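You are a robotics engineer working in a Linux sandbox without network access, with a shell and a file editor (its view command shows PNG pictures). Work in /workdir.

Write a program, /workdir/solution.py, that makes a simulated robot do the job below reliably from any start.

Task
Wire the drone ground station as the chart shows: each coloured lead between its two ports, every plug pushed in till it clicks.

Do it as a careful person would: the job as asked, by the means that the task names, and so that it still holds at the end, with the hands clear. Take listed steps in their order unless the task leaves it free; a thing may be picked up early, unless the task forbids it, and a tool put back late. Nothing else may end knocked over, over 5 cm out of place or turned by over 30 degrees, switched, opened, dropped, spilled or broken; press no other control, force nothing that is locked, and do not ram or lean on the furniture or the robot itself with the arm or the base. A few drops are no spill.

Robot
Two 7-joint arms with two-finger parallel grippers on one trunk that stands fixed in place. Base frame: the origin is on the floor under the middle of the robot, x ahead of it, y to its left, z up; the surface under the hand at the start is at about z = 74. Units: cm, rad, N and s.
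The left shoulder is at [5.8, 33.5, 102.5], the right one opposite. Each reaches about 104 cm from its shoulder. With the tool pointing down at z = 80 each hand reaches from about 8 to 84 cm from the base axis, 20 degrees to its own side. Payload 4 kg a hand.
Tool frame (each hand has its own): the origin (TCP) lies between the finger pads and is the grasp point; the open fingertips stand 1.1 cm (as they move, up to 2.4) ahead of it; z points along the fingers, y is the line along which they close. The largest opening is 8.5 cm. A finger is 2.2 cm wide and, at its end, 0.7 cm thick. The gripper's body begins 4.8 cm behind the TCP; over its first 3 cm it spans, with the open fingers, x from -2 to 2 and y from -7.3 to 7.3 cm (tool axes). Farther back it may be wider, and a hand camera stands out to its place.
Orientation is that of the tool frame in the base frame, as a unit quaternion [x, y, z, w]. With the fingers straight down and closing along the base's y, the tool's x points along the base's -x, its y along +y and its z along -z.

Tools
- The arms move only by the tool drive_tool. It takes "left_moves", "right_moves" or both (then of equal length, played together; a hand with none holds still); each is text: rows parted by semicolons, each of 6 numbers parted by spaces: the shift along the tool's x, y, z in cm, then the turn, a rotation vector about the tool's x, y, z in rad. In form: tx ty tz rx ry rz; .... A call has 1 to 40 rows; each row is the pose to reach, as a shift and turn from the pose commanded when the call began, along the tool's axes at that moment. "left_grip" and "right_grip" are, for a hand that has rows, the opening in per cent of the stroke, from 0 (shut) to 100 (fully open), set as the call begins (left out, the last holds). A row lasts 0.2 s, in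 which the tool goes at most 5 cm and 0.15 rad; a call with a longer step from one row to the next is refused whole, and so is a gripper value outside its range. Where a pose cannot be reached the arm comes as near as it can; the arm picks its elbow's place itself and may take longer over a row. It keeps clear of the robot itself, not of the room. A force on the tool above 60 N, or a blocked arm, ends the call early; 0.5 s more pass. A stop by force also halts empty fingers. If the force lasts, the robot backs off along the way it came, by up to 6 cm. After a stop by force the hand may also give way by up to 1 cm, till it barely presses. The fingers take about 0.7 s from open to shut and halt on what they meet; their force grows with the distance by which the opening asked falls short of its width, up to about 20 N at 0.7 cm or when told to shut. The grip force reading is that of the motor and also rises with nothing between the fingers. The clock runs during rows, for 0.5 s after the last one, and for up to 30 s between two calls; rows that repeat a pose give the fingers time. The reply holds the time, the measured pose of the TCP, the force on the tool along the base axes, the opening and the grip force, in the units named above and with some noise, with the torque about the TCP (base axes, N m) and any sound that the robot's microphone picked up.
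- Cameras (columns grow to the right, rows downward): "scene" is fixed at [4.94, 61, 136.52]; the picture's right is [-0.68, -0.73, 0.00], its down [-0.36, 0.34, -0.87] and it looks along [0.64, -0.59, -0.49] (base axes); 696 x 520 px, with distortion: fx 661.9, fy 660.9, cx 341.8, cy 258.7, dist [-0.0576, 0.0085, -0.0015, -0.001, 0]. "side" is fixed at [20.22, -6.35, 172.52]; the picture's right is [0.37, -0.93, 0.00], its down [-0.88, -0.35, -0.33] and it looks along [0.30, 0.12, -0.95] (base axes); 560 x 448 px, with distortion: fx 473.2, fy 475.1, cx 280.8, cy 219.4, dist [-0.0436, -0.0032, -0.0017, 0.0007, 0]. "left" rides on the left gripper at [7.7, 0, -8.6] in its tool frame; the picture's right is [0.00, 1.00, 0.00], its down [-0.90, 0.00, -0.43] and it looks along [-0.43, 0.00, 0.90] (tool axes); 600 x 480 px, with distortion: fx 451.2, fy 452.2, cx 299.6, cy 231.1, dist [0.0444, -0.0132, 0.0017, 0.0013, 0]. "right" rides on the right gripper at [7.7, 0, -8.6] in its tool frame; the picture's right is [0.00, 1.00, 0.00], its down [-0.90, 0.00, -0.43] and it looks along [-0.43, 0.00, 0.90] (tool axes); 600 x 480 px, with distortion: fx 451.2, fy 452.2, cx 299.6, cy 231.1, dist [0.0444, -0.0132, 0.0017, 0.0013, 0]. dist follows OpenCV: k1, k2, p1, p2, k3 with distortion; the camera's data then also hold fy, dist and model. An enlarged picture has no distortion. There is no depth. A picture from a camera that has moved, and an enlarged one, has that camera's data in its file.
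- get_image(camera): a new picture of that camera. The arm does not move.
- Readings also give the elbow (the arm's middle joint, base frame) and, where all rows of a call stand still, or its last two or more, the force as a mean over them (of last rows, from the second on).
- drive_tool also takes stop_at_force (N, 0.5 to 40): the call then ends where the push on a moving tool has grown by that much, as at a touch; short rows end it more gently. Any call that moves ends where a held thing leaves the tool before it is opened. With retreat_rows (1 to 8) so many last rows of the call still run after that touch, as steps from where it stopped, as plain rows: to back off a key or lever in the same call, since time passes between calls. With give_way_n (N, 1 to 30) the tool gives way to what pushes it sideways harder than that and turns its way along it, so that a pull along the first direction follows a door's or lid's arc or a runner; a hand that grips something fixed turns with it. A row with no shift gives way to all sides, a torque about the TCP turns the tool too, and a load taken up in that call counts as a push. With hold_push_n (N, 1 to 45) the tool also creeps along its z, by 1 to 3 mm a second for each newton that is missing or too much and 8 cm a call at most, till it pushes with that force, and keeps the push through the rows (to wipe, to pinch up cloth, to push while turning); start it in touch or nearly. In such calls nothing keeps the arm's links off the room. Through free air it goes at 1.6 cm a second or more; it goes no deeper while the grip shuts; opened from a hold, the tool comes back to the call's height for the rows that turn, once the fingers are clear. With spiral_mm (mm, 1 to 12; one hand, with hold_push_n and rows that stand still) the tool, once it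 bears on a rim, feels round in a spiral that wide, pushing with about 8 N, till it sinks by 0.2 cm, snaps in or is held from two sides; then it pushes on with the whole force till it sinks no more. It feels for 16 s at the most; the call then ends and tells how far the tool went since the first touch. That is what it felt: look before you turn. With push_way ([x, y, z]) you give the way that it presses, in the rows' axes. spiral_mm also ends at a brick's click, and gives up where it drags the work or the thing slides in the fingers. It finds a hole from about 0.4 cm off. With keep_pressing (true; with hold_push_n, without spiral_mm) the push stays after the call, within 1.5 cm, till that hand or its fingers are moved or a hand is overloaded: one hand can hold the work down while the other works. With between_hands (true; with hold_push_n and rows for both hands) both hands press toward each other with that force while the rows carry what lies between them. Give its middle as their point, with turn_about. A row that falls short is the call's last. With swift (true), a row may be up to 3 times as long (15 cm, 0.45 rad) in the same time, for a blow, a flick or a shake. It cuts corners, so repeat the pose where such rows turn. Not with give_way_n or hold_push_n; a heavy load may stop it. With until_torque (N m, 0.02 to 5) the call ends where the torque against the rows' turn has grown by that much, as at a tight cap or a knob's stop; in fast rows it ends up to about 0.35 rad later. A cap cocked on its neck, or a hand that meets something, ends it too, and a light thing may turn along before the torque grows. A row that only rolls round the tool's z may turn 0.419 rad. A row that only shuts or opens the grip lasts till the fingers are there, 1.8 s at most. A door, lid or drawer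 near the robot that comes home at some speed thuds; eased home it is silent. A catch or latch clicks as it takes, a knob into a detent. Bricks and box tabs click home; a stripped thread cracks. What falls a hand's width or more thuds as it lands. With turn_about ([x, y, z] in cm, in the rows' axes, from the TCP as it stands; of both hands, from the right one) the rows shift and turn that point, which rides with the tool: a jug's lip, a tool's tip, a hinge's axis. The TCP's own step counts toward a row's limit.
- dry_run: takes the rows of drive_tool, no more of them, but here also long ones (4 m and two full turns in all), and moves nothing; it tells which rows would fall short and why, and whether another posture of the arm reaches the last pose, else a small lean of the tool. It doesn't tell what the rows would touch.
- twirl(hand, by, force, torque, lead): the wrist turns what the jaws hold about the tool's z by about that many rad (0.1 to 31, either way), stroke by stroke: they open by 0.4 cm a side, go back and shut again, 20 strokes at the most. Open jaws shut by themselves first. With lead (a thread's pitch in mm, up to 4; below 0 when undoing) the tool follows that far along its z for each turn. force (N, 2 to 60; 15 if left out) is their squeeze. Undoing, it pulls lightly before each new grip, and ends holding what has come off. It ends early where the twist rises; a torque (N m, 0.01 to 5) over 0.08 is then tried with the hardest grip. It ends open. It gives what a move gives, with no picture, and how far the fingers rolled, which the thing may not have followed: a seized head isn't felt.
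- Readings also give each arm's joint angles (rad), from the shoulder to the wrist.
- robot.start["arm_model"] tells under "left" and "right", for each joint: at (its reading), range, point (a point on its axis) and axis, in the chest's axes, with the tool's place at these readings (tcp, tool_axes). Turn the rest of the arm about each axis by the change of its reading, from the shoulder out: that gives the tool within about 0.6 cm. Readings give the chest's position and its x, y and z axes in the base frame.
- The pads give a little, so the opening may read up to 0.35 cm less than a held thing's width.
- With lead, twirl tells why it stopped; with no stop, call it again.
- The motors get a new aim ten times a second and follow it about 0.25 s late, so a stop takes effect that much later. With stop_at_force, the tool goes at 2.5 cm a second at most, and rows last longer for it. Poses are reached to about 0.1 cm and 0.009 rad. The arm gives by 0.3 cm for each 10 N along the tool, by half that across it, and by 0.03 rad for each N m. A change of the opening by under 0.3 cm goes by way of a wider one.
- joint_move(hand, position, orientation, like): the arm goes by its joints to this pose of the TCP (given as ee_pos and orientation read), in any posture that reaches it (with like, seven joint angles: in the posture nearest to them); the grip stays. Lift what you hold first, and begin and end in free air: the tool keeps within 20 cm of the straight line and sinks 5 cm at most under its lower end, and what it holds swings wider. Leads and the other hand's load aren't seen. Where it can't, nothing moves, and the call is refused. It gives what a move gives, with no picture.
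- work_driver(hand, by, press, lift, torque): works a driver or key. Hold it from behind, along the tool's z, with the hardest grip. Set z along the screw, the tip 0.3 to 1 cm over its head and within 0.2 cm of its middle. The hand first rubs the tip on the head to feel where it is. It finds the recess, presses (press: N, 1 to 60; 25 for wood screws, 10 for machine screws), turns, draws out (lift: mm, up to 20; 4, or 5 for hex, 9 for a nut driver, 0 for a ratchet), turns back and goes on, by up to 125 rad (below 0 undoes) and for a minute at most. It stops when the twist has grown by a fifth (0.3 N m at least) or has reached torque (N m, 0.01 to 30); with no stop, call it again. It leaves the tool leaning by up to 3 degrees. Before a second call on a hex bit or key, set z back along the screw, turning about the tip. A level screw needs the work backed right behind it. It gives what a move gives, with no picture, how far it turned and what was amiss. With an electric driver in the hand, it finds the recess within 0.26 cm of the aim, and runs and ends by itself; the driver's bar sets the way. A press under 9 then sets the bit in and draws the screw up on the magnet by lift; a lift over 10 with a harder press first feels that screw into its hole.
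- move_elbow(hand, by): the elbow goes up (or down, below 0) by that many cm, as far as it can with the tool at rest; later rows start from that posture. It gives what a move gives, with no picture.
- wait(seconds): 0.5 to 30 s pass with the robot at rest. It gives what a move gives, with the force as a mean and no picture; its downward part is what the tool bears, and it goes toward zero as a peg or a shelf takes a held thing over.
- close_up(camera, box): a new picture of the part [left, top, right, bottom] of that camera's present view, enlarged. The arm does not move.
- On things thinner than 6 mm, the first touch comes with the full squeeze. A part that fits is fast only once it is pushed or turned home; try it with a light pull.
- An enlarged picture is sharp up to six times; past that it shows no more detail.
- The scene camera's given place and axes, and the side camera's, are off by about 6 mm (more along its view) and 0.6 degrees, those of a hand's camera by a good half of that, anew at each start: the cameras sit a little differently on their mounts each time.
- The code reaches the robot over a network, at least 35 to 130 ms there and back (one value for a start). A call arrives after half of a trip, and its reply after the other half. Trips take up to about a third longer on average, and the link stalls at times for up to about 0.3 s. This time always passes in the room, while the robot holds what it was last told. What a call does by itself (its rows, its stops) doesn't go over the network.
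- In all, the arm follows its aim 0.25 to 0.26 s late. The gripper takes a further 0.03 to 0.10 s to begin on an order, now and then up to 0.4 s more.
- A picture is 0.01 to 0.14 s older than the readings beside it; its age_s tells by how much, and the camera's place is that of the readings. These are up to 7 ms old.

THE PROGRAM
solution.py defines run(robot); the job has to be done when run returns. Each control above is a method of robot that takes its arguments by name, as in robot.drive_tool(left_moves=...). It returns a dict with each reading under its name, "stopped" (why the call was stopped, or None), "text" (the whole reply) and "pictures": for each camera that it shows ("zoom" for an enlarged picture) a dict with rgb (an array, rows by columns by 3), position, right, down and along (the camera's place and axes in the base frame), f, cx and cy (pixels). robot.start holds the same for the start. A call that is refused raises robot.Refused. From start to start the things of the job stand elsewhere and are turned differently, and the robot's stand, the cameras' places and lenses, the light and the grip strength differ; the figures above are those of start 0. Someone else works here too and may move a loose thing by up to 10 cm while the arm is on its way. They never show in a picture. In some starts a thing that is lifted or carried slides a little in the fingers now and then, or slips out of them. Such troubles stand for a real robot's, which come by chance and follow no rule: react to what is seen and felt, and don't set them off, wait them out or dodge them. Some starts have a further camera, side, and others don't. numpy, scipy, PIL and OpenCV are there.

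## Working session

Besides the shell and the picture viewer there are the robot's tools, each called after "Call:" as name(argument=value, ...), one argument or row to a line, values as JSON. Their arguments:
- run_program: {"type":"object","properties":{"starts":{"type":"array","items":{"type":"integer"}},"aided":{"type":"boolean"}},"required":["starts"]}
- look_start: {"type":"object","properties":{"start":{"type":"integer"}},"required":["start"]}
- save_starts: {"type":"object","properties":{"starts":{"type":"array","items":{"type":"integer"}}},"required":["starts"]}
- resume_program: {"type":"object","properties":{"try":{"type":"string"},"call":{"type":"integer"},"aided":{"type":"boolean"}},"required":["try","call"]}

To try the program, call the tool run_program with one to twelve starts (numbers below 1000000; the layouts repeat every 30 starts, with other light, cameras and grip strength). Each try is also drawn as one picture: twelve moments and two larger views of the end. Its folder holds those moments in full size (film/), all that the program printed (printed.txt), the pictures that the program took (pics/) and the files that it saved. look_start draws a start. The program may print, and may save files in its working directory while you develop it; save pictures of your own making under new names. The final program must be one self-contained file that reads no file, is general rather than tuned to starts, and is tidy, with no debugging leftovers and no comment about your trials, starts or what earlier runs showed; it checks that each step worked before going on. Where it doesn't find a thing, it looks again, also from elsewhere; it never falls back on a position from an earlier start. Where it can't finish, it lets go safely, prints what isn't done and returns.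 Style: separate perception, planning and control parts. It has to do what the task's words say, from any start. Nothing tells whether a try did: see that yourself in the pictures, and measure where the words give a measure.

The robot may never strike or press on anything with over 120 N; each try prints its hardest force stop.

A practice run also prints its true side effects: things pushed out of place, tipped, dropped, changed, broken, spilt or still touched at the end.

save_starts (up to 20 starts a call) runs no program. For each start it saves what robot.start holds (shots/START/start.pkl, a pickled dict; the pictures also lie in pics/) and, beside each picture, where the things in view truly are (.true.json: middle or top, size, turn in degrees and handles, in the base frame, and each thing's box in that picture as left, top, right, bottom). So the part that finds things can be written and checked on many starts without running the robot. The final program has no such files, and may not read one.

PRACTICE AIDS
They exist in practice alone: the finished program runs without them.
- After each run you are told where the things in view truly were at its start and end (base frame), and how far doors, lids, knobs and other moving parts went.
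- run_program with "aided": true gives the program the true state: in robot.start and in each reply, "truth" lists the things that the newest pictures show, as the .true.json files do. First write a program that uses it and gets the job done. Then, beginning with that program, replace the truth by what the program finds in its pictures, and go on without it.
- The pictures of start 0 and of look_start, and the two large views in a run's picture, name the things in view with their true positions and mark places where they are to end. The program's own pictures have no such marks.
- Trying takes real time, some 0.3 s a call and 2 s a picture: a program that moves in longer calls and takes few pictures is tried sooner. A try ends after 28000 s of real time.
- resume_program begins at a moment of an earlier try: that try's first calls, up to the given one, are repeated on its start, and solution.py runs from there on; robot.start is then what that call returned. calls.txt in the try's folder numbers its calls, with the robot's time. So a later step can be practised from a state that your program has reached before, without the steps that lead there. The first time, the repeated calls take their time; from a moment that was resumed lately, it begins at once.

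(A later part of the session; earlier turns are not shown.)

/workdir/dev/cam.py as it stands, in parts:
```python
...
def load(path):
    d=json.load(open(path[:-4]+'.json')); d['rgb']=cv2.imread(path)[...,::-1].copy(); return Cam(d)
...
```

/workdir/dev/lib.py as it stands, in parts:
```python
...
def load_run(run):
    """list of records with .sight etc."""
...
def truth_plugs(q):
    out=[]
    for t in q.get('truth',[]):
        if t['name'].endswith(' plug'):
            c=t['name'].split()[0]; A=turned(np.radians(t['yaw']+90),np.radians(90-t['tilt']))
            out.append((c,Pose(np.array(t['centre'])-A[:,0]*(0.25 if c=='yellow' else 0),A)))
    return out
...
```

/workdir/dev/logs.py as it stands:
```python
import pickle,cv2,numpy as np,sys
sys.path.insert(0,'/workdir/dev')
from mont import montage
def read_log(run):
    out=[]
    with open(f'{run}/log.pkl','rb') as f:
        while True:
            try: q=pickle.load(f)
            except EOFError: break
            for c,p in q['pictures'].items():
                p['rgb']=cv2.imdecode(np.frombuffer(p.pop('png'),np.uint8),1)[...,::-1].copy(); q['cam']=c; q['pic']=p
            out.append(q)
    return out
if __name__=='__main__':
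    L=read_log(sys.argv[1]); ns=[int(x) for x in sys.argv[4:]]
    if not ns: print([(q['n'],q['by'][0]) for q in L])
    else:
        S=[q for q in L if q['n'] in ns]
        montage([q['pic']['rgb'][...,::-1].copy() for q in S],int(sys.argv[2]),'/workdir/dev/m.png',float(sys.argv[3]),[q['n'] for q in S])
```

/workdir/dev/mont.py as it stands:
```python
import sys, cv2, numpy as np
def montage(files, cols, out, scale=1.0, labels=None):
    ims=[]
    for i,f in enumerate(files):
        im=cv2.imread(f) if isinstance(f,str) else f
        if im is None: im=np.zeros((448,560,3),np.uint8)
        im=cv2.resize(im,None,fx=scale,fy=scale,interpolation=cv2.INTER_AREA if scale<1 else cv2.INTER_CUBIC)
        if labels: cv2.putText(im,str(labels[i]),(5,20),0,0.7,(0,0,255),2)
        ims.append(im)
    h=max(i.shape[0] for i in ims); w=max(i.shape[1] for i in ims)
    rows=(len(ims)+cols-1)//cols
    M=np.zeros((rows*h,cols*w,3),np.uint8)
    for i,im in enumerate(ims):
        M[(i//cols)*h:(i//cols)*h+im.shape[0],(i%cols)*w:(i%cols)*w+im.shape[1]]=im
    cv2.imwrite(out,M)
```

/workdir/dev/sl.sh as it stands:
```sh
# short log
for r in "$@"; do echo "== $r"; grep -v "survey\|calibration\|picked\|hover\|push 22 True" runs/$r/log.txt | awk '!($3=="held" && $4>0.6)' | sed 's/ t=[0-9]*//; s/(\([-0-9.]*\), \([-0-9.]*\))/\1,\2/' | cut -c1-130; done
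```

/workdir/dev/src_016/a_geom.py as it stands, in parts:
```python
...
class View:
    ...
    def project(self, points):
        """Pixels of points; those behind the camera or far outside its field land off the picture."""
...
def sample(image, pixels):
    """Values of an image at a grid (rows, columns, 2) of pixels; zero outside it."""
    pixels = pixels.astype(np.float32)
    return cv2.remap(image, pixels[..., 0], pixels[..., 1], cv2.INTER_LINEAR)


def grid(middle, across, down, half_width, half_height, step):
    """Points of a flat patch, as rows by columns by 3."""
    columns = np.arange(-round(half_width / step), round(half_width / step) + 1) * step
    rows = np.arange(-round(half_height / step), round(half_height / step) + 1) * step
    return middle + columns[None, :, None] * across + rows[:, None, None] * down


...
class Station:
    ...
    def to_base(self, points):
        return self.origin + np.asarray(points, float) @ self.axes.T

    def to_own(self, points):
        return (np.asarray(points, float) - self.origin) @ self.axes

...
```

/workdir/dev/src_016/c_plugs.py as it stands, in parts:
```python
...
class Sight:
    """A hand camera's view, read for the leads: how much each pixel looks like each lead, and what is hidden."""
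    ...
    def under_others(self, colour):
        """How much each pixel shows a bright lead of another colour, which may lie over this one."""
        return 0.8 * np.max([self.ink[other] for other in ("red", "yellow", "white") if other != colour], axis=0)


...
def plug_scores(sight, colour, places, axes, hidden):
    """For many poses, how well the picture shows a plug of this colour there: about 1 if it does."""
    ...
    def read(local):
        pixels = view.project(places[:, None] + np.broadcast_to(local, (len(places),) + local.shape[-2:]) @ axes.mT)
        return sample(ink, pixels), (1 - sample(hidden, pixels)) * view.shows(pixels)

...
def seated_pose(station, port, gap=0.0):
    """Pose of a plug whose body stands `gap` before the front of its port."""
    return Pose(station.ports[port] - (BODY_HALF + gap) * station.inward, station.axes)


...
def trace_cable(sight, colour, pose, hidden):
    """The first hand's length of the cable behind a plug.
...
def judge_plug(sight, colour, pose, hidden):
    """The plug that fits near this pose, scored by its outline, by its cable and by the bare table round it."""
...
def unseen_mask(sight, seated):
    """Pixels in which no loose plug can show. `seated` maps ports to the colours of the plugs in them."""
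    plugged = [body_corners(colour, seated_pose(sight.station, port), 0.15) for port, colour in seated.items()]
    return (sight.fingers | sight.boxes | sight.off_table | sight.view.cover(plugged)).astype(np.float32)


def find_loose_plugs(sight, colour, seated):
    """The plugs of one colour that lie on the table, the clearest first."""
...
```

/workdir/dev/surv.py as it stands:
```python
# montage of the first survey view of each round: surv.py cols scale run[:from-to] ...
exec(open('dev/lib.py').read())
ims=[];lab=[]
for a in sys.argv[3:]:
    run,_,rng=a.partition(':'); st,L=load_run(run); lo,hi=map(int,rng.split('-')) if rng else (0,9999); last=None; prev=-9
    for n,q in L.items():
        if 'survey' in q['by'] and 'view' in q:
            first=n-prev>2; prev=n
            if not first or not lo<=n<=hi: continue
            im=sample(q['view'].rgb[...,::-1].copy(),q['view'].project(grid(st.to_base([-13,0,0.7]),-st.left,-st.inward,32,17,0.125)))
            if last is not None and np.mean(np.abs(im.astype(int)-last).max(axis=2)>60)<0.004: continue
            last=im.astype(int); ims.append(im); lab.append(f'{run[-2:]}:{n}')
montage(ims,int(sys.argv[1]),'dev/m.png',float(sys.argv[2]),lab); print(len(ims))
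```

```bash
cd /workdir; python3 dev/surv.py 4 0.8 017_start3:0-260 017_start24:0-130 017_start13:0-130; sh dev/sl.sh 017_start3 | cut -c1-230 | head -70
```

```text
26
== 017_start3
#31 take y -9.3,-17.0,7 s0.91 ->4 right 0.2,-0.15 SET ASIDE cost 0.06 cl [0.0, 0.1]
#37 lay down [-21.   -9.    0.7]
#47 take w -4.4,-7.8,1 s0.85 ->6 right 0.45,-0.15  cost 0.30 cl [0.0, 0.0]
#66 take w -8.5,-3.4,30 s0.86 z1.4 ->5 right 0.2,-0.15  cost 0.15 cl [0.0, 0.0]
#74 lay down [-14.   -6.    0.6]
#84 take w -13.9,-5.5,52 s0.82 z1.2 ->5 right 0.2,-0.15  cost 0.13 cl [0.1, 0.0]
#109 take y -13.2,15.8,1 s0.91 ->1 right 0.45,-0.15  cost 0.86 cl [0.0, 0.0]
#135 take b -13.3,21.3,-5 s0.91 ->3 right 0.2,-0.15 SET ASIDE cost 0.92 cl [0.0, 0.0]
#160 lay down [-13.3  21.3   0.7]
#176 take b -13.3,21.4,-5 s0.91 ->3 right 0.45,-0.15 SET ASIDE cost 3.74 cl [0.0, 0.0]
#201 lay down [-13.3  21.4   0.7]
#216 take b -13.3,21.5,-4 s0.87 ->3 left 0.45,2 DRAW OUT cost 5.32 cl [0.0, 0.1]
#221 lay down [-17.   18.    0.7]
#223 drawn None [-0.8  0.3  0. ] 0.25
#236 take b -17.0,18.3,-8 s0.77 ->3 right 0.2,-0.15 SET ASIDE cost 2.78 cl [0.0, 0.1]
#261 lay down [-17.   18.3   0.7]
#276 take b -17.2,18.2,-7 s0.87 ->3 left 0.45,2 DRAW OUT cost 5.62 cl [0.0, 0.1]
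#281 lay down [-22.   20.    0.7]
#283 drawn None [0.1 0.3 0.3] 0.31
#298 take b -21.9,22.9,8 s0.77 ->3 right 0.2,-0.15 SET ASIDE cost 3.99 cl [0.0, 0.1]
#323 lay down [-21.9  22.9   0.7]
#340 take y -18.9,-10.4,11 s0.91 ->4 left 0.2,-0.15  cost 6.07 cl [0.0, 0.0]
#347 held 0.59 [-0.1  -0.    0.14] [-0.   0.1  0. ] [-0.2 -0.1  0.9]
#363 take b -16.7,-21.6,-4 s0.91 ->7 left 0.45,-0.15  cost 6.83 cl [0.0, 0.0]
#390 take b -22.5,23.6,39 s0.91 ->3 right 0.35,-0.15 SET ASIDE cost 6.10 cl [0.0, 0.0]
#415 lay down [-22.5  23.6   0.7]
#434 take b -22.7,23.4,40 s0.89 ->3 right 0.0,4 DRAW OUT cost 7.70 cl [0.0, 0.0]
#439 lay down [-21.   -2.    0.7]
#442 drawn None [-0.4  0.8  0.7] 0.31
#455 take r -9.6,-16.1,-84 s0.88 ->0 left 0.45,2 DRAW OUT cost 5.07 cl [0.6, 0.2]
#460 lay down [-18.  -10.    0.7]
#462 drawn stopped in row 7 (left hand): the force on the tool changed by as much as was asked; the commanded pose now lies on the
#470 take r -15.8,-19.2,-6 s0.91 ->2 left 0.2,-0.15  cost 5.20 cl [0.0, 0.0]
#477 held 0.56 [-0.11 -0.    0.14] [-0.    0.08 -0.  ] [ 0.1  0.5 -0.1]
#489 take r -9.3,-13.5,-70 s0.91 ->0 left 0.0,12 DRAW OUT cost 5.26 cl [1.3, 1.3]
#494 lay down [-18.  -10.    0.7]
#496 drawn None [ 0.6 -0.3  0.5] 0.35
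#507 take b -22.0,-3.5,4 s0.89 ->3 right 0.2,-0.15  cost 5.30 cl [0.2, 0.2]
#529 take r -13.3,-6.1,-35 s0.72 ->0 left 0.2,10 DRAW OUT cost 7.49 cl [6.4, 10.1]
#533 pick failed 0.23 0.01 [ 1.5 -0.4  3.1]
#541 take r -13.7,-5.6,-33 s0.74 ->0 left 0.45,12 DRAW OUT cost 9.99 cl [5.1, 6.6]
#546 lay down [-14.    1.    0.7]
#548 drawn None [-0.3 -0.8  0.7] 0.23
#556 take r -16.0,-1.3,-54 s0.91 ->0 left 0.2,-0.15  cost 6.98 cl [1.9, 1.7]
#563 held 0.55 [-0.09 -0.    0.15] [-0.    0.09  0.  ] [ 0.  -0.7  0.2]
#573 check {0: 0.2, 1: 0.15, 2: 0.15, 3: -0.05, 4: 0.15, 5: 0.05, 6: -0.0, 7: 0.25} [(0, 0.91, 0.2, True), (1, 0.91, 0.15, True), 
```

View /workdir/dev/m.png

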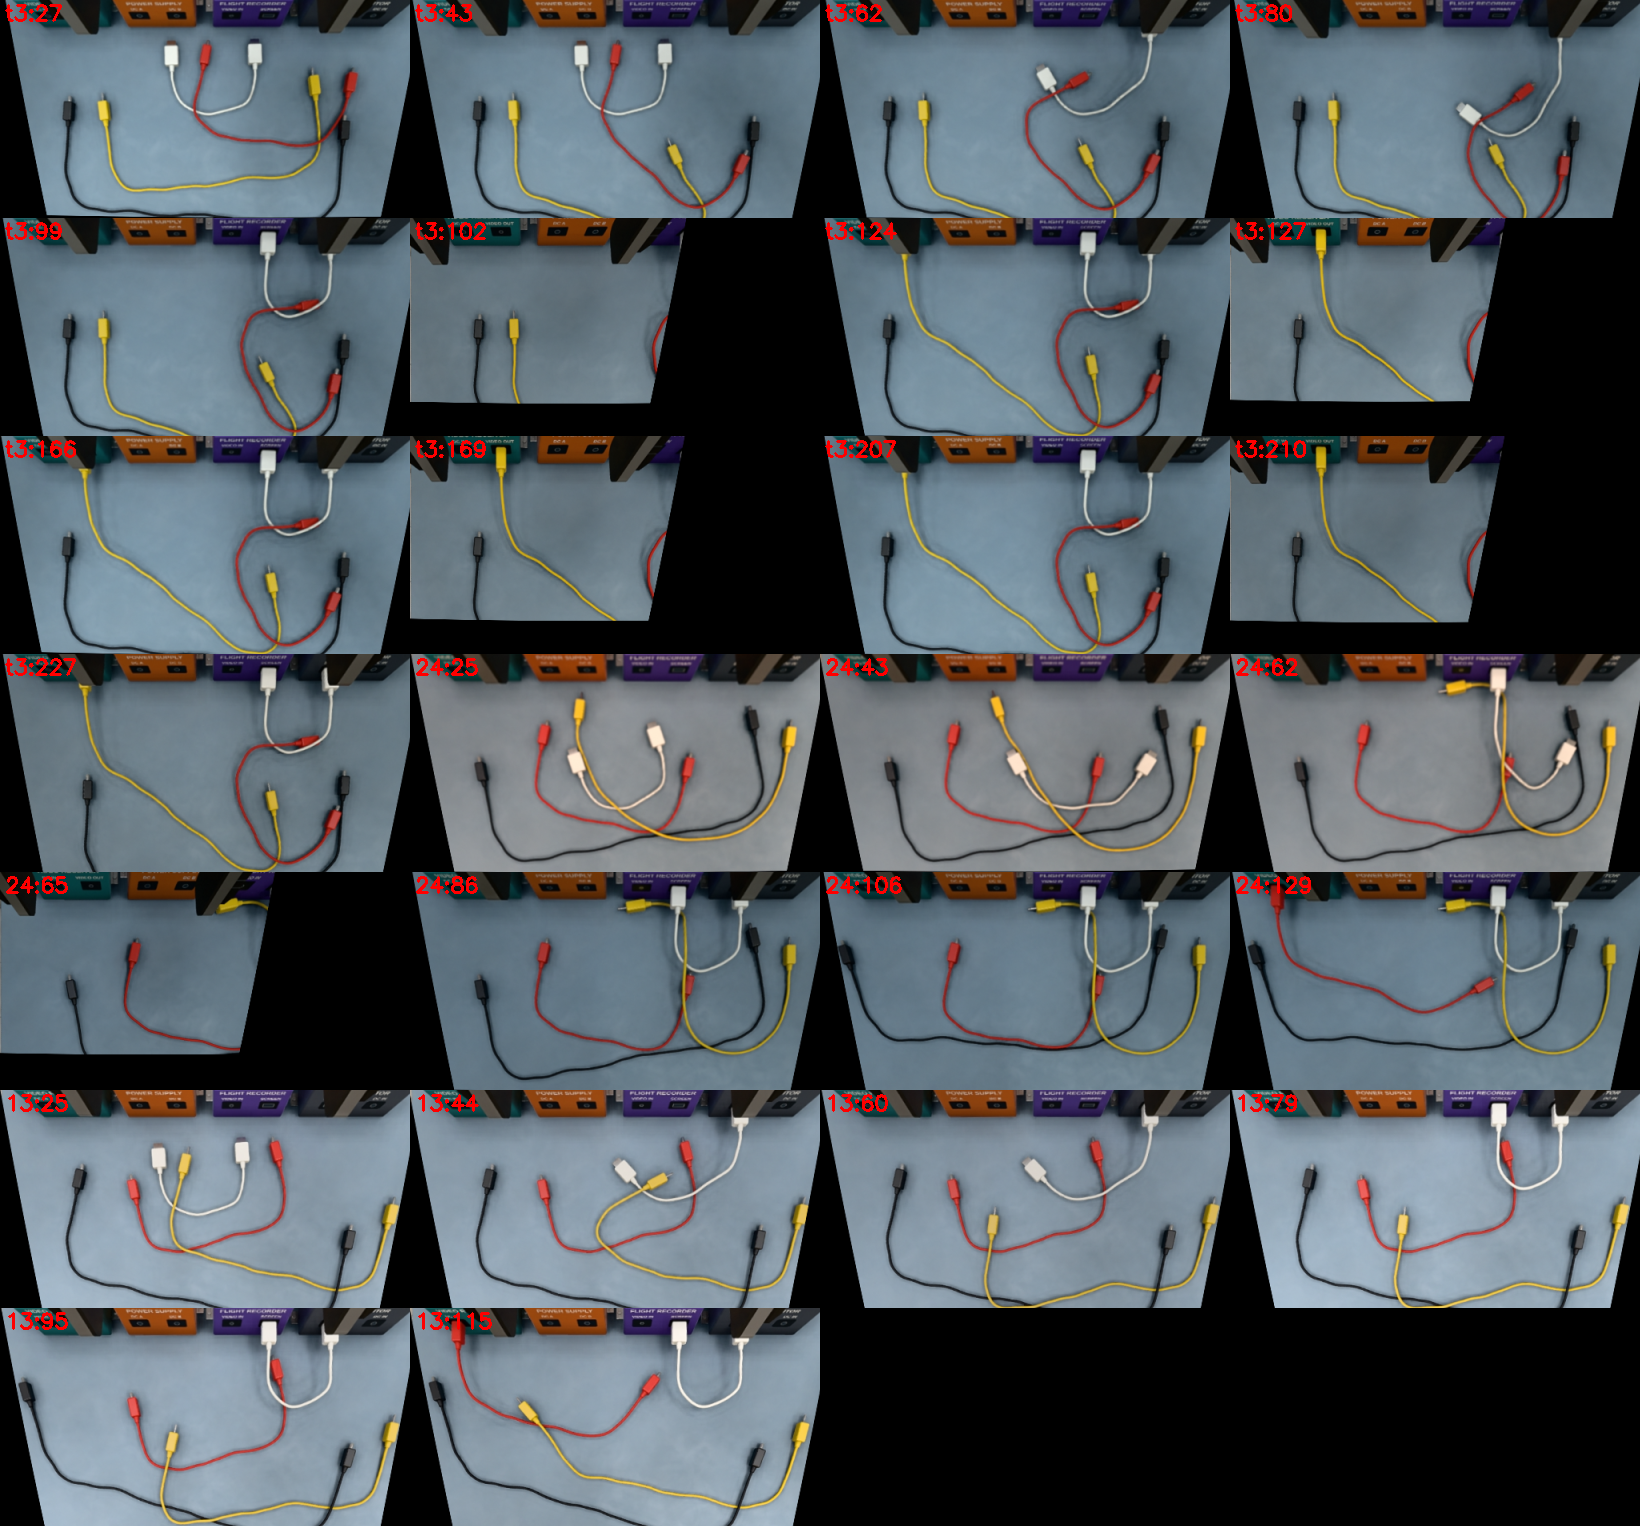

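```bash
cd /workdir; cat > dev/gaps.py <<'E'
exec(open('dev/lib.py').read())
for k in range(30):
    T={}; bat=[]
    for f in glob.glob(f'shots/{k}/pics/*.true.json'):
        J=json.load(open(f)); J=J if isinstance(J,list) else J.get('things',J)
        for t in J:
            c=t.get('centre',t.get('middle',[0]*3))
            if t['name'].endswith('plug'): T[(t['name'],tuple(np.round(c,1)))]=t
            if t['name']=='battery cell': bat.append(c)
    if len(T)<8 or not bat: print(k,'incomplete',len(T)); continue
    bat=np.array(bat); o=np.array([bat[:,0].min()+14.1,bat[:,1].max()+37.5,74])
    print(k,o[:2].round(),' '.join(f"{n[0]}({c[0]-o[0]:.0f},{c[1]-o[1]:.1f})" for n,c in sorted(T,key=lambda t:-t[1][1])))
E
python3 dev/gaps.py
cat > dev/t10.py <<'E'
exec(open('dev/lib.py').read())
DBG=[]
for a in sys.argv[1:]:
    run,n,colour=a.split(':'); st,L=load_run(run); q=L[int(n)]; s=Sight(q['view'],st,q['w']); T=truth_plugs(q)
    seated={k:c for c,p in T for k in range(8) if np.linalg.norm(seated_pose(st,k).place-p.place)<0.6}
    print(a,'found',[(st.to_own(p.pose.place).round(1),round(p.score,2)) for p in find_loose_plugs(s,colour,seated)])
    hidden=np.maximum(unseen_mask(s,seated),s.under_others(colour))
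    for c,p in T:
        if c==colour:
            j=judge_plug(s,c,p,hidden)
            print('  true',st.to_own(p.place).round(1),'fit',st.to_own(j.pose.place).round(1),round(j.score,2),'outline',plug_scores(s,c,j.pose.place[None],j.pose.axes[None],hidden).round(2),'clear',round(trace_cable(s,c,j.pose,hidden)[1],2))
E
python3 dev/t10.py 017_start24:86:yellow; python3 dev/surv.py 4 0.8 017_start17:0-200; grep -n survey runs/017_start17/log.txt | cut -c1-200 | head
```

```text
0 [64.  3.] b(-5,19.9) y(-6,14.3) r(-16,7.8) w(-9,4.9) w(-12,-7.9) r(-7,-13.1) y(-10,-18.3) b(-17,-21.5)
1 [64. -2.] b(-13,23.9) y(-8,14.5) r(-6,11.0) w(-6,5.8) w(-5,-7.2) r(-8,-11.9) y(-5,-18.4) b(-16,-19.0)
2 [59.  8.] b(-9,21.5) y(-5,16.8) r(-4,12.4) w(-2,3.5) w(-11,-7.2) r(-5,-10.6) y(-11,-15.6) b(-17,-20.7)
3 [49. 13.] b(-13,21.3) y(-13,15.8) w(-5,5.2) r(-4,-0.1) w(-4,-7.8) y(-9,-17.0) b(-16,-21.6) r(-9,-22.7)
4 [64. 13.] b(-14,22.4) y(-9,16.1) r(-9,10.0) w(-9,4.4) w(-12,-8.1) r(-11,-12.9) y(-9,-16.9) b(-15,-20.6)
5 [59.  8.] y(-6,17.1) b(-15,14.2) r(-7,11.2) w(-9,5.2) w(-9,-7.8) r(-7,-11.8) y(-10,-15.7) b(-16,-28.8)
6 [64.  8.] b(-6,20.1) y(-8,15.0) r(-11,9.3) w(-8,4.8) w(-5,-7.8) r(-10,-13.9) y(-10,-17.9) b(-11,-22.6)
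7 [54. -7.] b(-9,19.6) y(-11,14.5) r(-14,10.5) w(-13,5.8) w(-9,-6.6) r(-8,-11.7) y(-16,-17.9) b(-6,-23.4)
8 [54. 13.] b(-11,20.6) y(-5,15.8) r(-13,9.4) w(-9,5.4) w(-9,-7.6) r(-13,-13.6) y(-5,-17.2) b(-9,-22.3)
9 incomplete 0
10 [69. -2.] b(-9,19.2) y(-6,15.7) r(-11,11.7) w(-5,5.5) w(-8,-7.3) r(-10,-11.3) y(-6,-17.2) b(-14,-23.6)
11 [59. -2.] b(-10,21.4) y(-8,16.1) r(-11,11.5) w(-10,6.3) w(-11,-5.7) r(-7,-11.1) y(-15,-16.2) b(-4,-21.1)
12 [59.  8.] b(-4,19.9) y(-14,14.7) r(-7,9.9) w(-12,5.3) w(-6,-6.0) r(-8,-13.1) y(-10,-18.1) b(-13,-22.1)
13 [59.  3.] b(-10,19.6) r(-12,11.2) w(-7,7.2) y(-7,3.1) w(-6,-5.7) r(-6,-11.0) b(-19,-22.3) y(-15,-29.0)
14 [64.  8.] b(-14,19.9) y(-12,14.7) r(-8,10.0) w(-7,6.1) w(-4,-6.6) r(-10,-13.0) y(-5,-17.6) b(-14,-23.1)
15 [64.  3.] b(-13,19.3) y(-7,15.1) r(-15,9.2) w(-8,5.1) w(-15,-5.4) r(-10,-13.1) y(-19,-15.5) b(-14,-23.6)
16 [54.  8.] b(-10,20.5) y(-8,17.0) r(-11,10.6) w(-8,5.8) w(-8,-7.2) r(-7,-12.0) y(-11,-15.8) b(-5,-22.2)
17 [69.  3.] b(-15,20.6) y(-12,14.5) r(-9,10.2) w(-10,4.5) w(-10,-7.2) r(-7,-12.6) y(-7,-18.1) b(-10,-22.2)
18 incomplete 0
19 [59.  8.] b(-18,18.1) y(-6,16.1) r(-11,12.6) w(-7,6.5) w(-9,-6.3) r(-12,-10.4) y(-3,-16.8) b(-10,-24.2)
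20 [54.  8.] b(-15,21.4) y(-11,16.8) r(-11,11.8) w(-12,6.4) w(-4,-4.2) r(-11,-11.2) y(-8,-15.9) b(-15,-21.6)
21 incomplete 0
22 [59.  8.] b(-11,20.8) y(-13,15.5) r(-10,10.4) w(-7,5.2) w(-10,-7.4) r(-7,-12.5) y(-11,-17.4) b(-2,-21.1)
23 [59. 13.] b(-10,21.0) y(-7,14.6) r(-9,11.4) w(-7,5.9) w(-9,-6.9) r(-8,-11.6) y(-10,-18.3) b(-15,-21.7)
24 [59.  3.] b(-14,20.9) r(-8,11.1) w(-13,6.0) y(-4,5.5) w(-9,-6.3) r(-14,-11.3) b(-6,-21.4) y(-9,-27.2)
25 [54. -2.] b(-18,19.8) y(-11,15.4) r(-8,11.2) w(-9,6.3) w(-11,-6.5) r(-9,-11.7) y(-12,-17.6) b(-8,-22.1)
26 [64. -2.] b(-11,22.4) y(-8,16.0) r(-8,11.9) w(-4,5.5) w(-6,-7.4) r(-14,-10.4) y(-6,-16.7) b(-8,-20.5)
27 [54. -7.] b(-14,20.0) y(-8,15.1) r(-11,10.3) w(-10,6.7) w(-8,-6.3) r(-11,-12.7) y(-10,-17.8) b(-6,-22.3)
28 [64.  8.] b(-7,20.8) y(-10,14.2) r(-4,10.4) w(-9,5.4) w(-12,-6.8) r(-7,-12.5) y(-10,-18.7) b(-9,-22.1)
29 [64. -2.] b(-11,20.0) y(-14,14.1) r(-7,10.7) w(-10,6.6) w(-12,-6.3) r(-7,-12.3) y(-8,-18.6) b(-10,-23.0)
017_start24:86:yellow found [(array([ -9. , -27.2,   0.7]), np.float64(0.92)), (array([-1.3, -3.2,  0.7]), np.float64(0.91))]
  true [-1.5 -2.6  0.7] fit [-1.3 -3.2  0.7] 0.0 outline [0.6] clear 0.0
  true [ -8.9 -27.2   0.7] fit [ -9.  -27.2   0.7] 0.92 outline [0.92] clear 0.93
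15
2:#25 t=35 survey r -7.2,-12.8,7 s0.92 | r -9.3,10.1,7 s0.91 | b -10.6,-22.3,7 s0.84 | b -15.1,20.4,4 s0.81 | y -12.5,14.3,9 s0.92 | y -7.5,-18.3,9 s0.92 | w -10.2,-7.4,3 s0.90 | w -10.3,4.4,-6 s0.88
7:#41 t=69 survey r -7.2,-12.8,6 s0.91 | r -9.3,10.1,7 s0.91 | b -10.6,-22.3,6 s0.83 | b -15.1,20.4,5 s0.80 | y -12.4,14.6,-12 s0.92 | y -21.7,-10.1,3 s0.91 | w -10.2,-7.4,3 s0.90 | w -10.3,4.4,-6 s0.
13:#60 t=106 survey r -8.9,9.6,31 s0.92 | r -4.6,-14.0,34 s0.91 | b -15.1,20.4,6 s0.79 | b -10.6,-22.3,7 s0.75 | y -12.4,14.6,-12 s0.91 | y -21.7,-10.0,3 s0.91 | w -13.0,-2.0,62 s0.89
19:#87 t=157 survey r -9.4,7.7,32 s0.92 | b -15.2,20.4,5 s0.81 | b -10.6,-22.3,6 s0.79 | y -12.4,14.6,-11 s0.92 | y -21.8,-10.0,4 s0.91
25:#114 t=208 survey r -9.4,7.6,30 s0.92 | b -10.5,-22.1,7 s0.70 | b -15.0,20.6,5 s0.70 | y -21.6,-10.3,-2 s0.90
30:#142 t=252 survey r -9.4,7.7,32 s0.92 | b -10.7,-22.1,-7 s0.83 | b -11.4,27.8,21 s0.78 | y -21.6,-10.0,-24 s0.90
36:#164 t=290 survey r -1.0,-13.0,-1 s0.90 | b -10.7,-22.1,-6 s0.82 | b -11.4,27.8,21 s0.75 | y -21.6,-10.0,-24 s0.91
43:#190 t=339 survey r -0.9,-12.9,-1 s0.91 | b -11.4,27.8,22 s0.79 | b -10.7,-22.1,-7 s0.77
50:#214 t=384 survey r -0.9,-12.8,-1 s0.90 | b -10.6,-21.9,-9 s0.70
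57:#237 t=421 survey r -0.9,-13.0,-1 s0.91
```

View /workdir/dev/m.png

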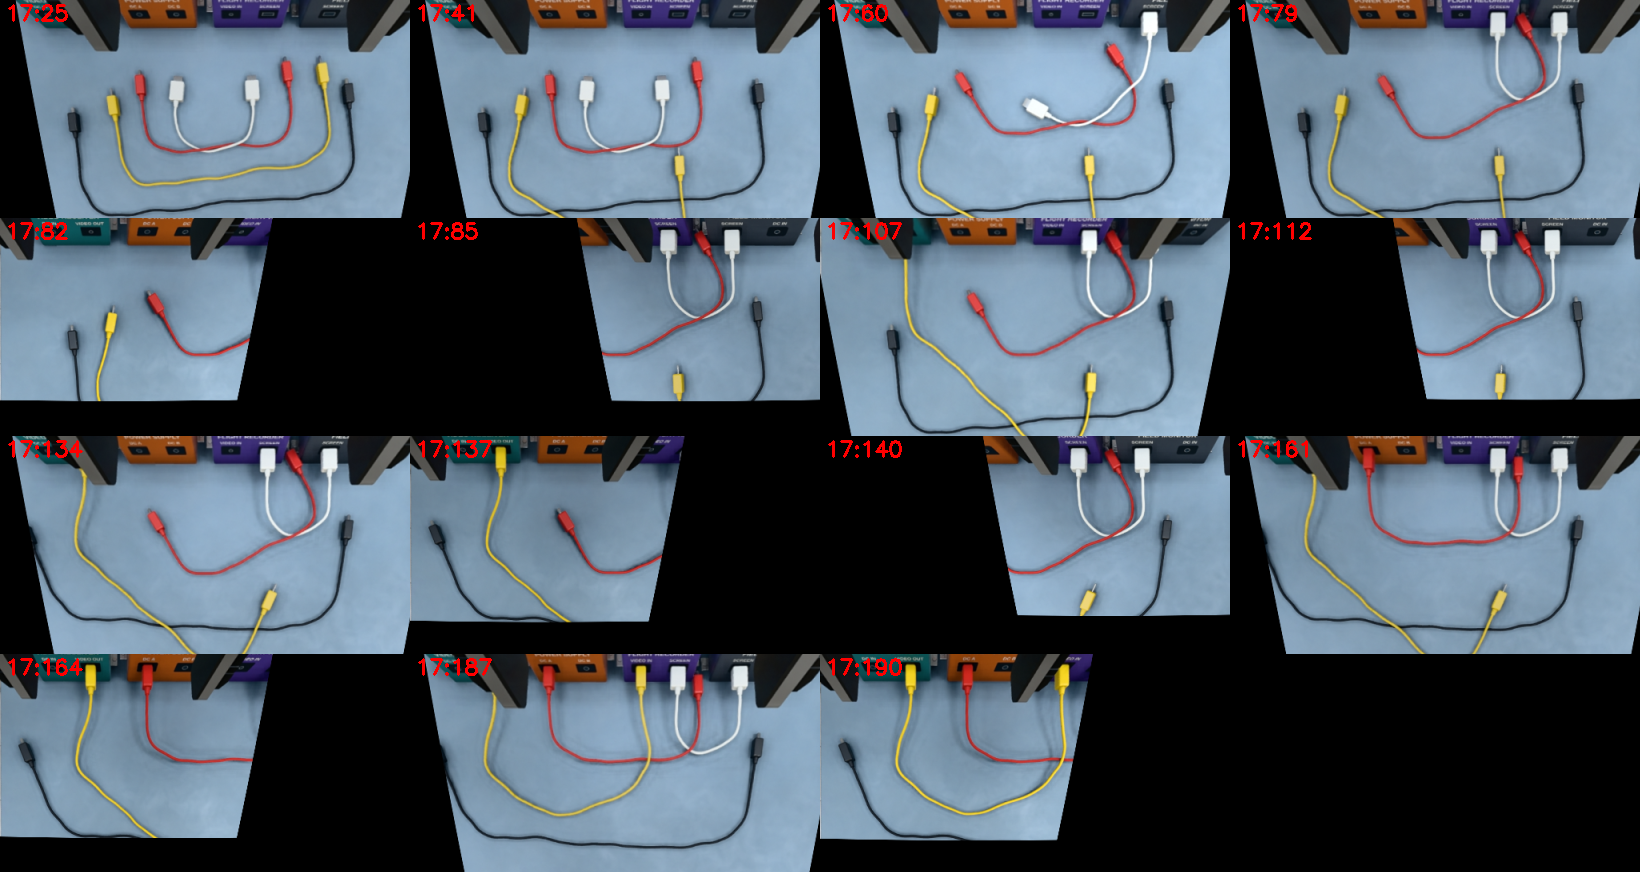

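```bash
cd /workdir; cut -c1-210 runs/017_start24/log.txt | sed -n 14,80p | grep -v 'picked\|held\|push' ; cat > dev/t11.py <<'E'
exec(open('dev/lib.py').read())
ims=[];lab=[]
for a in sys.argv[1:]:
    run,_,ns=a.partition(':'); st,L=load_run(run)
    S=[n for n,q in L.items() if 'survey' in q['by'] and 'view' in q]
    for n in (map(int,ns.split(',')) if ns else S[:1]):
        q=L[n]
        ims.append(sample(q['view'].rgb[...,::-1].copy(),q['view'].project(grid(st.to_base([-14,-2,0.5]),-st.left,-st.inward,16,10,0.06)))); lab.append(f'{run[-2:]}:{n}')
montage(ims,3,'dev/m.png',1.0,lab)
E
python3 dev/t11.py 017_start17:25,41,60 017_start2_ 017_start28 017_start29 017_start24 2>&1 | tail -1; python3 dev/t11.py 017_start17:25,41,60 017_start2 017_start28 017_start29
```

```text
#67 t=127 survey r -8.6,11.2,-13 s0.91 | r -13.6,-11.3,-13 s0.85 | b -14.4,20.9,10 s0.89 | b -6.3,-21.4,14 s0.88 | y -1.2,-3.3,103 s0.90 | y -9.0,-27.2,1 s0.90 | w -11.6,-20.3,-25 s0.76
#68 t=127 hover w -11.6,-20.3,-25 s0.76 ->6 left (0.35, -0.55)  cost 2.09 cl [0.8]
#71 t=135 take w -11.5,-20.4,-28 s0.84 ->6 left (0.35, -0.55)  cost 1.86 cl [0.8, 0.5]
#90 t=166 survey r -8.6,11.1,-14 s0.92 | r -13.6,-11.3,-13 s0.91 | b -6.3,-21.5,14 s0.85 | b -14.4,20.8,9 s0.80 | y -9.0,-27.2,1 s0.92 | y -1.3,-3.2,100 s0.91
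#91 t=166 hover b -14.4,20.8,9 s0.80 ->3 left (0.2, -0.15) SET ASIDE cost 0.21 cl [0.0]
#94 t=174 take b -14.3,20.8,11 s0.91 ->3 left (0.2, -0.15) SET ASIDE cost 0.16 cl [0.0, 0.0]
#100 t=184 lay down [-9.  28.   0.7]
#110 t=200 survey r -8.6,11.2,-14 s0.92 | r -13.6,-11.3,-14 s0.91 | b -8.9,27.9,16 s0.75 | b -6.5,-21.1,-11 s0.74 | y -9.0,-27.2,1 s0.91 | y -1.3,-3.2,100 s0.91
#111 t=200 hover r -8.6,11.2,-14 s0.92 ->0 left (0.2, -0.15)  cost 0.15 cl [0.0]
#114 t=207 take r -8.6,11.1,-14 s0.91 ->0 left (0.2, -0.15)  cost 0.40 cl [0.0, 0.2]
#129 t=233 survey r -13.6,-7.6,-61 s0.91 | b -8.9,27.9,17 s0.80 | b -6.4,-21.1,-12 s0.75 | y -8.9,-27.2,1 s0.91 | y -1.2,-3.2,100 s0.90
#130 t=233 hover r -13.6,-7.6,-61 s0.91 ->2 left (0.0, 2) DRAW OUT cost 3.46 cl [0.0]
#133 t=240 take r -13.7,-7.6,-63 s0.91 ->2 left (0.0, 4) DRAW OUT cost 3.68 cl [0.0, 0.0]
#138 t=251 lay down [-13.    1.    0.7]
#140 t=257 drawn None [-0.2 -0.2 -1.4] 0.33
#144 t=263 survey r -11.9,2.5,-19 s0.91 | b -8.9,27.9,16 s0.77 | b -6.5,-21.1,-12 s0.73 | y -9.0,-27.2,1 s0.92 | y -1.3,-3.2,100 s0.90
#145 t=263 hover r -11.9,2.5,-19 s0.91 ->2 left (0.2, -0.15)  cost 0.06 cl [0.0]
#148 t=270 take r -12.0,2.4,-19 s0.91 ->2 left (0.2, -0.15)  cost 0.06 cl [0.0, 0.0]
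#163 t=294 survey b -8.9,27.9,16 s0.79 | b -6.5,-21.1,-11 s0.74 | y -9.0,-27.2,1 s0.91 | y -1.3,-3.2,100 s0.90
#164 t=294 hover y -9.0,-27.2,1 s0.91 ->4 left (0.45, -0.15)  cost 5.31 cl [0.0]
#167 t=301 take y -8.9,-27.2,0 s0.91 ->4 left (0.45, -0.15)  cost 5.32 cl [0.0, 0.0]
#182 t=328 survey b -9.0,27.8,15 s0.70 | b -6.5,-21.1,-12 s0.68 | y -1.0,-6.8,81 s0.73
#183 t=328 hover b -9.0,27.8,15 s0.70 ->3 left (0.2, -0.15)  cost 6.73 cl [0.7]
#186 t=335 take b -8.9,27.9,17 s0.91 ->3 left (0.2, -0.15)  cost 5.64 cl [0.6, 0.0]
#201 t=360 survey b -6.5,-21.0,-11 s0.70 | y -1.0,-6.8,80 s0.73
#202 t=360 hover b -6.5,-21.0,-11 s0.70 ->7 left (0.0, 2) DRAW OUT cost 9.34 cl [1.3]
#207 t=368 hover b -6.4,-21.1,-11 s0.88 ->7 right (0.2, 2) DRAW OUT cost 8.66 cl [1.4, 0.1]
#211 t=371 take b -6.4,-21.2,-11 s0.88 ->7 right (0.2, 2) DRAW OUT cost 8.66 cl [1.5, 0.0]
#216 t=380 lay down [-11.  -24.    0.7]
#218 t=384 drawn None [ 0.2 -1.   0.3] 0.29
#222 t=389 survey b -11.1,-23.7,-6 s0.84 | y -1.0,-6.8,81 s0.71
#224 t=395 hover b -11.1,-23.7,-6 s0.84 ->7 left (0.45, -0.15)  cost 5.78 cl [0.0]
#227 t=400 take b -11.0,-23.8,-7 s0.91 ->7 left (0.45, -0.15)  cost 5.38 cl [0.0, 0.0]
#242 t=423 survey y -1.0,-6.7,81 s0.73
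#244 t=425 survey y -1.0,-6.7,81 s0.73
#248 t=430 check {0: 0.15, 2: 0.05, 3: 0.25, 4: 0.05, 5: 0.1, 6: -0.1, 7: 0.2} [(0, 0.91, 0.15, True), (2, 0.87, 0.05, True), (3, 0.78, 0.25, True), (4, 0.92, 0.05, True), (5, 0.78, 0.1, True), (6, 0.78, -0.1, 
#250 t=433 survey y -1.0,-6.8,81 s0.73
#252 t=435 survey y -1.0,-6.8,82 s0.71
IndexError: list index out of range
```

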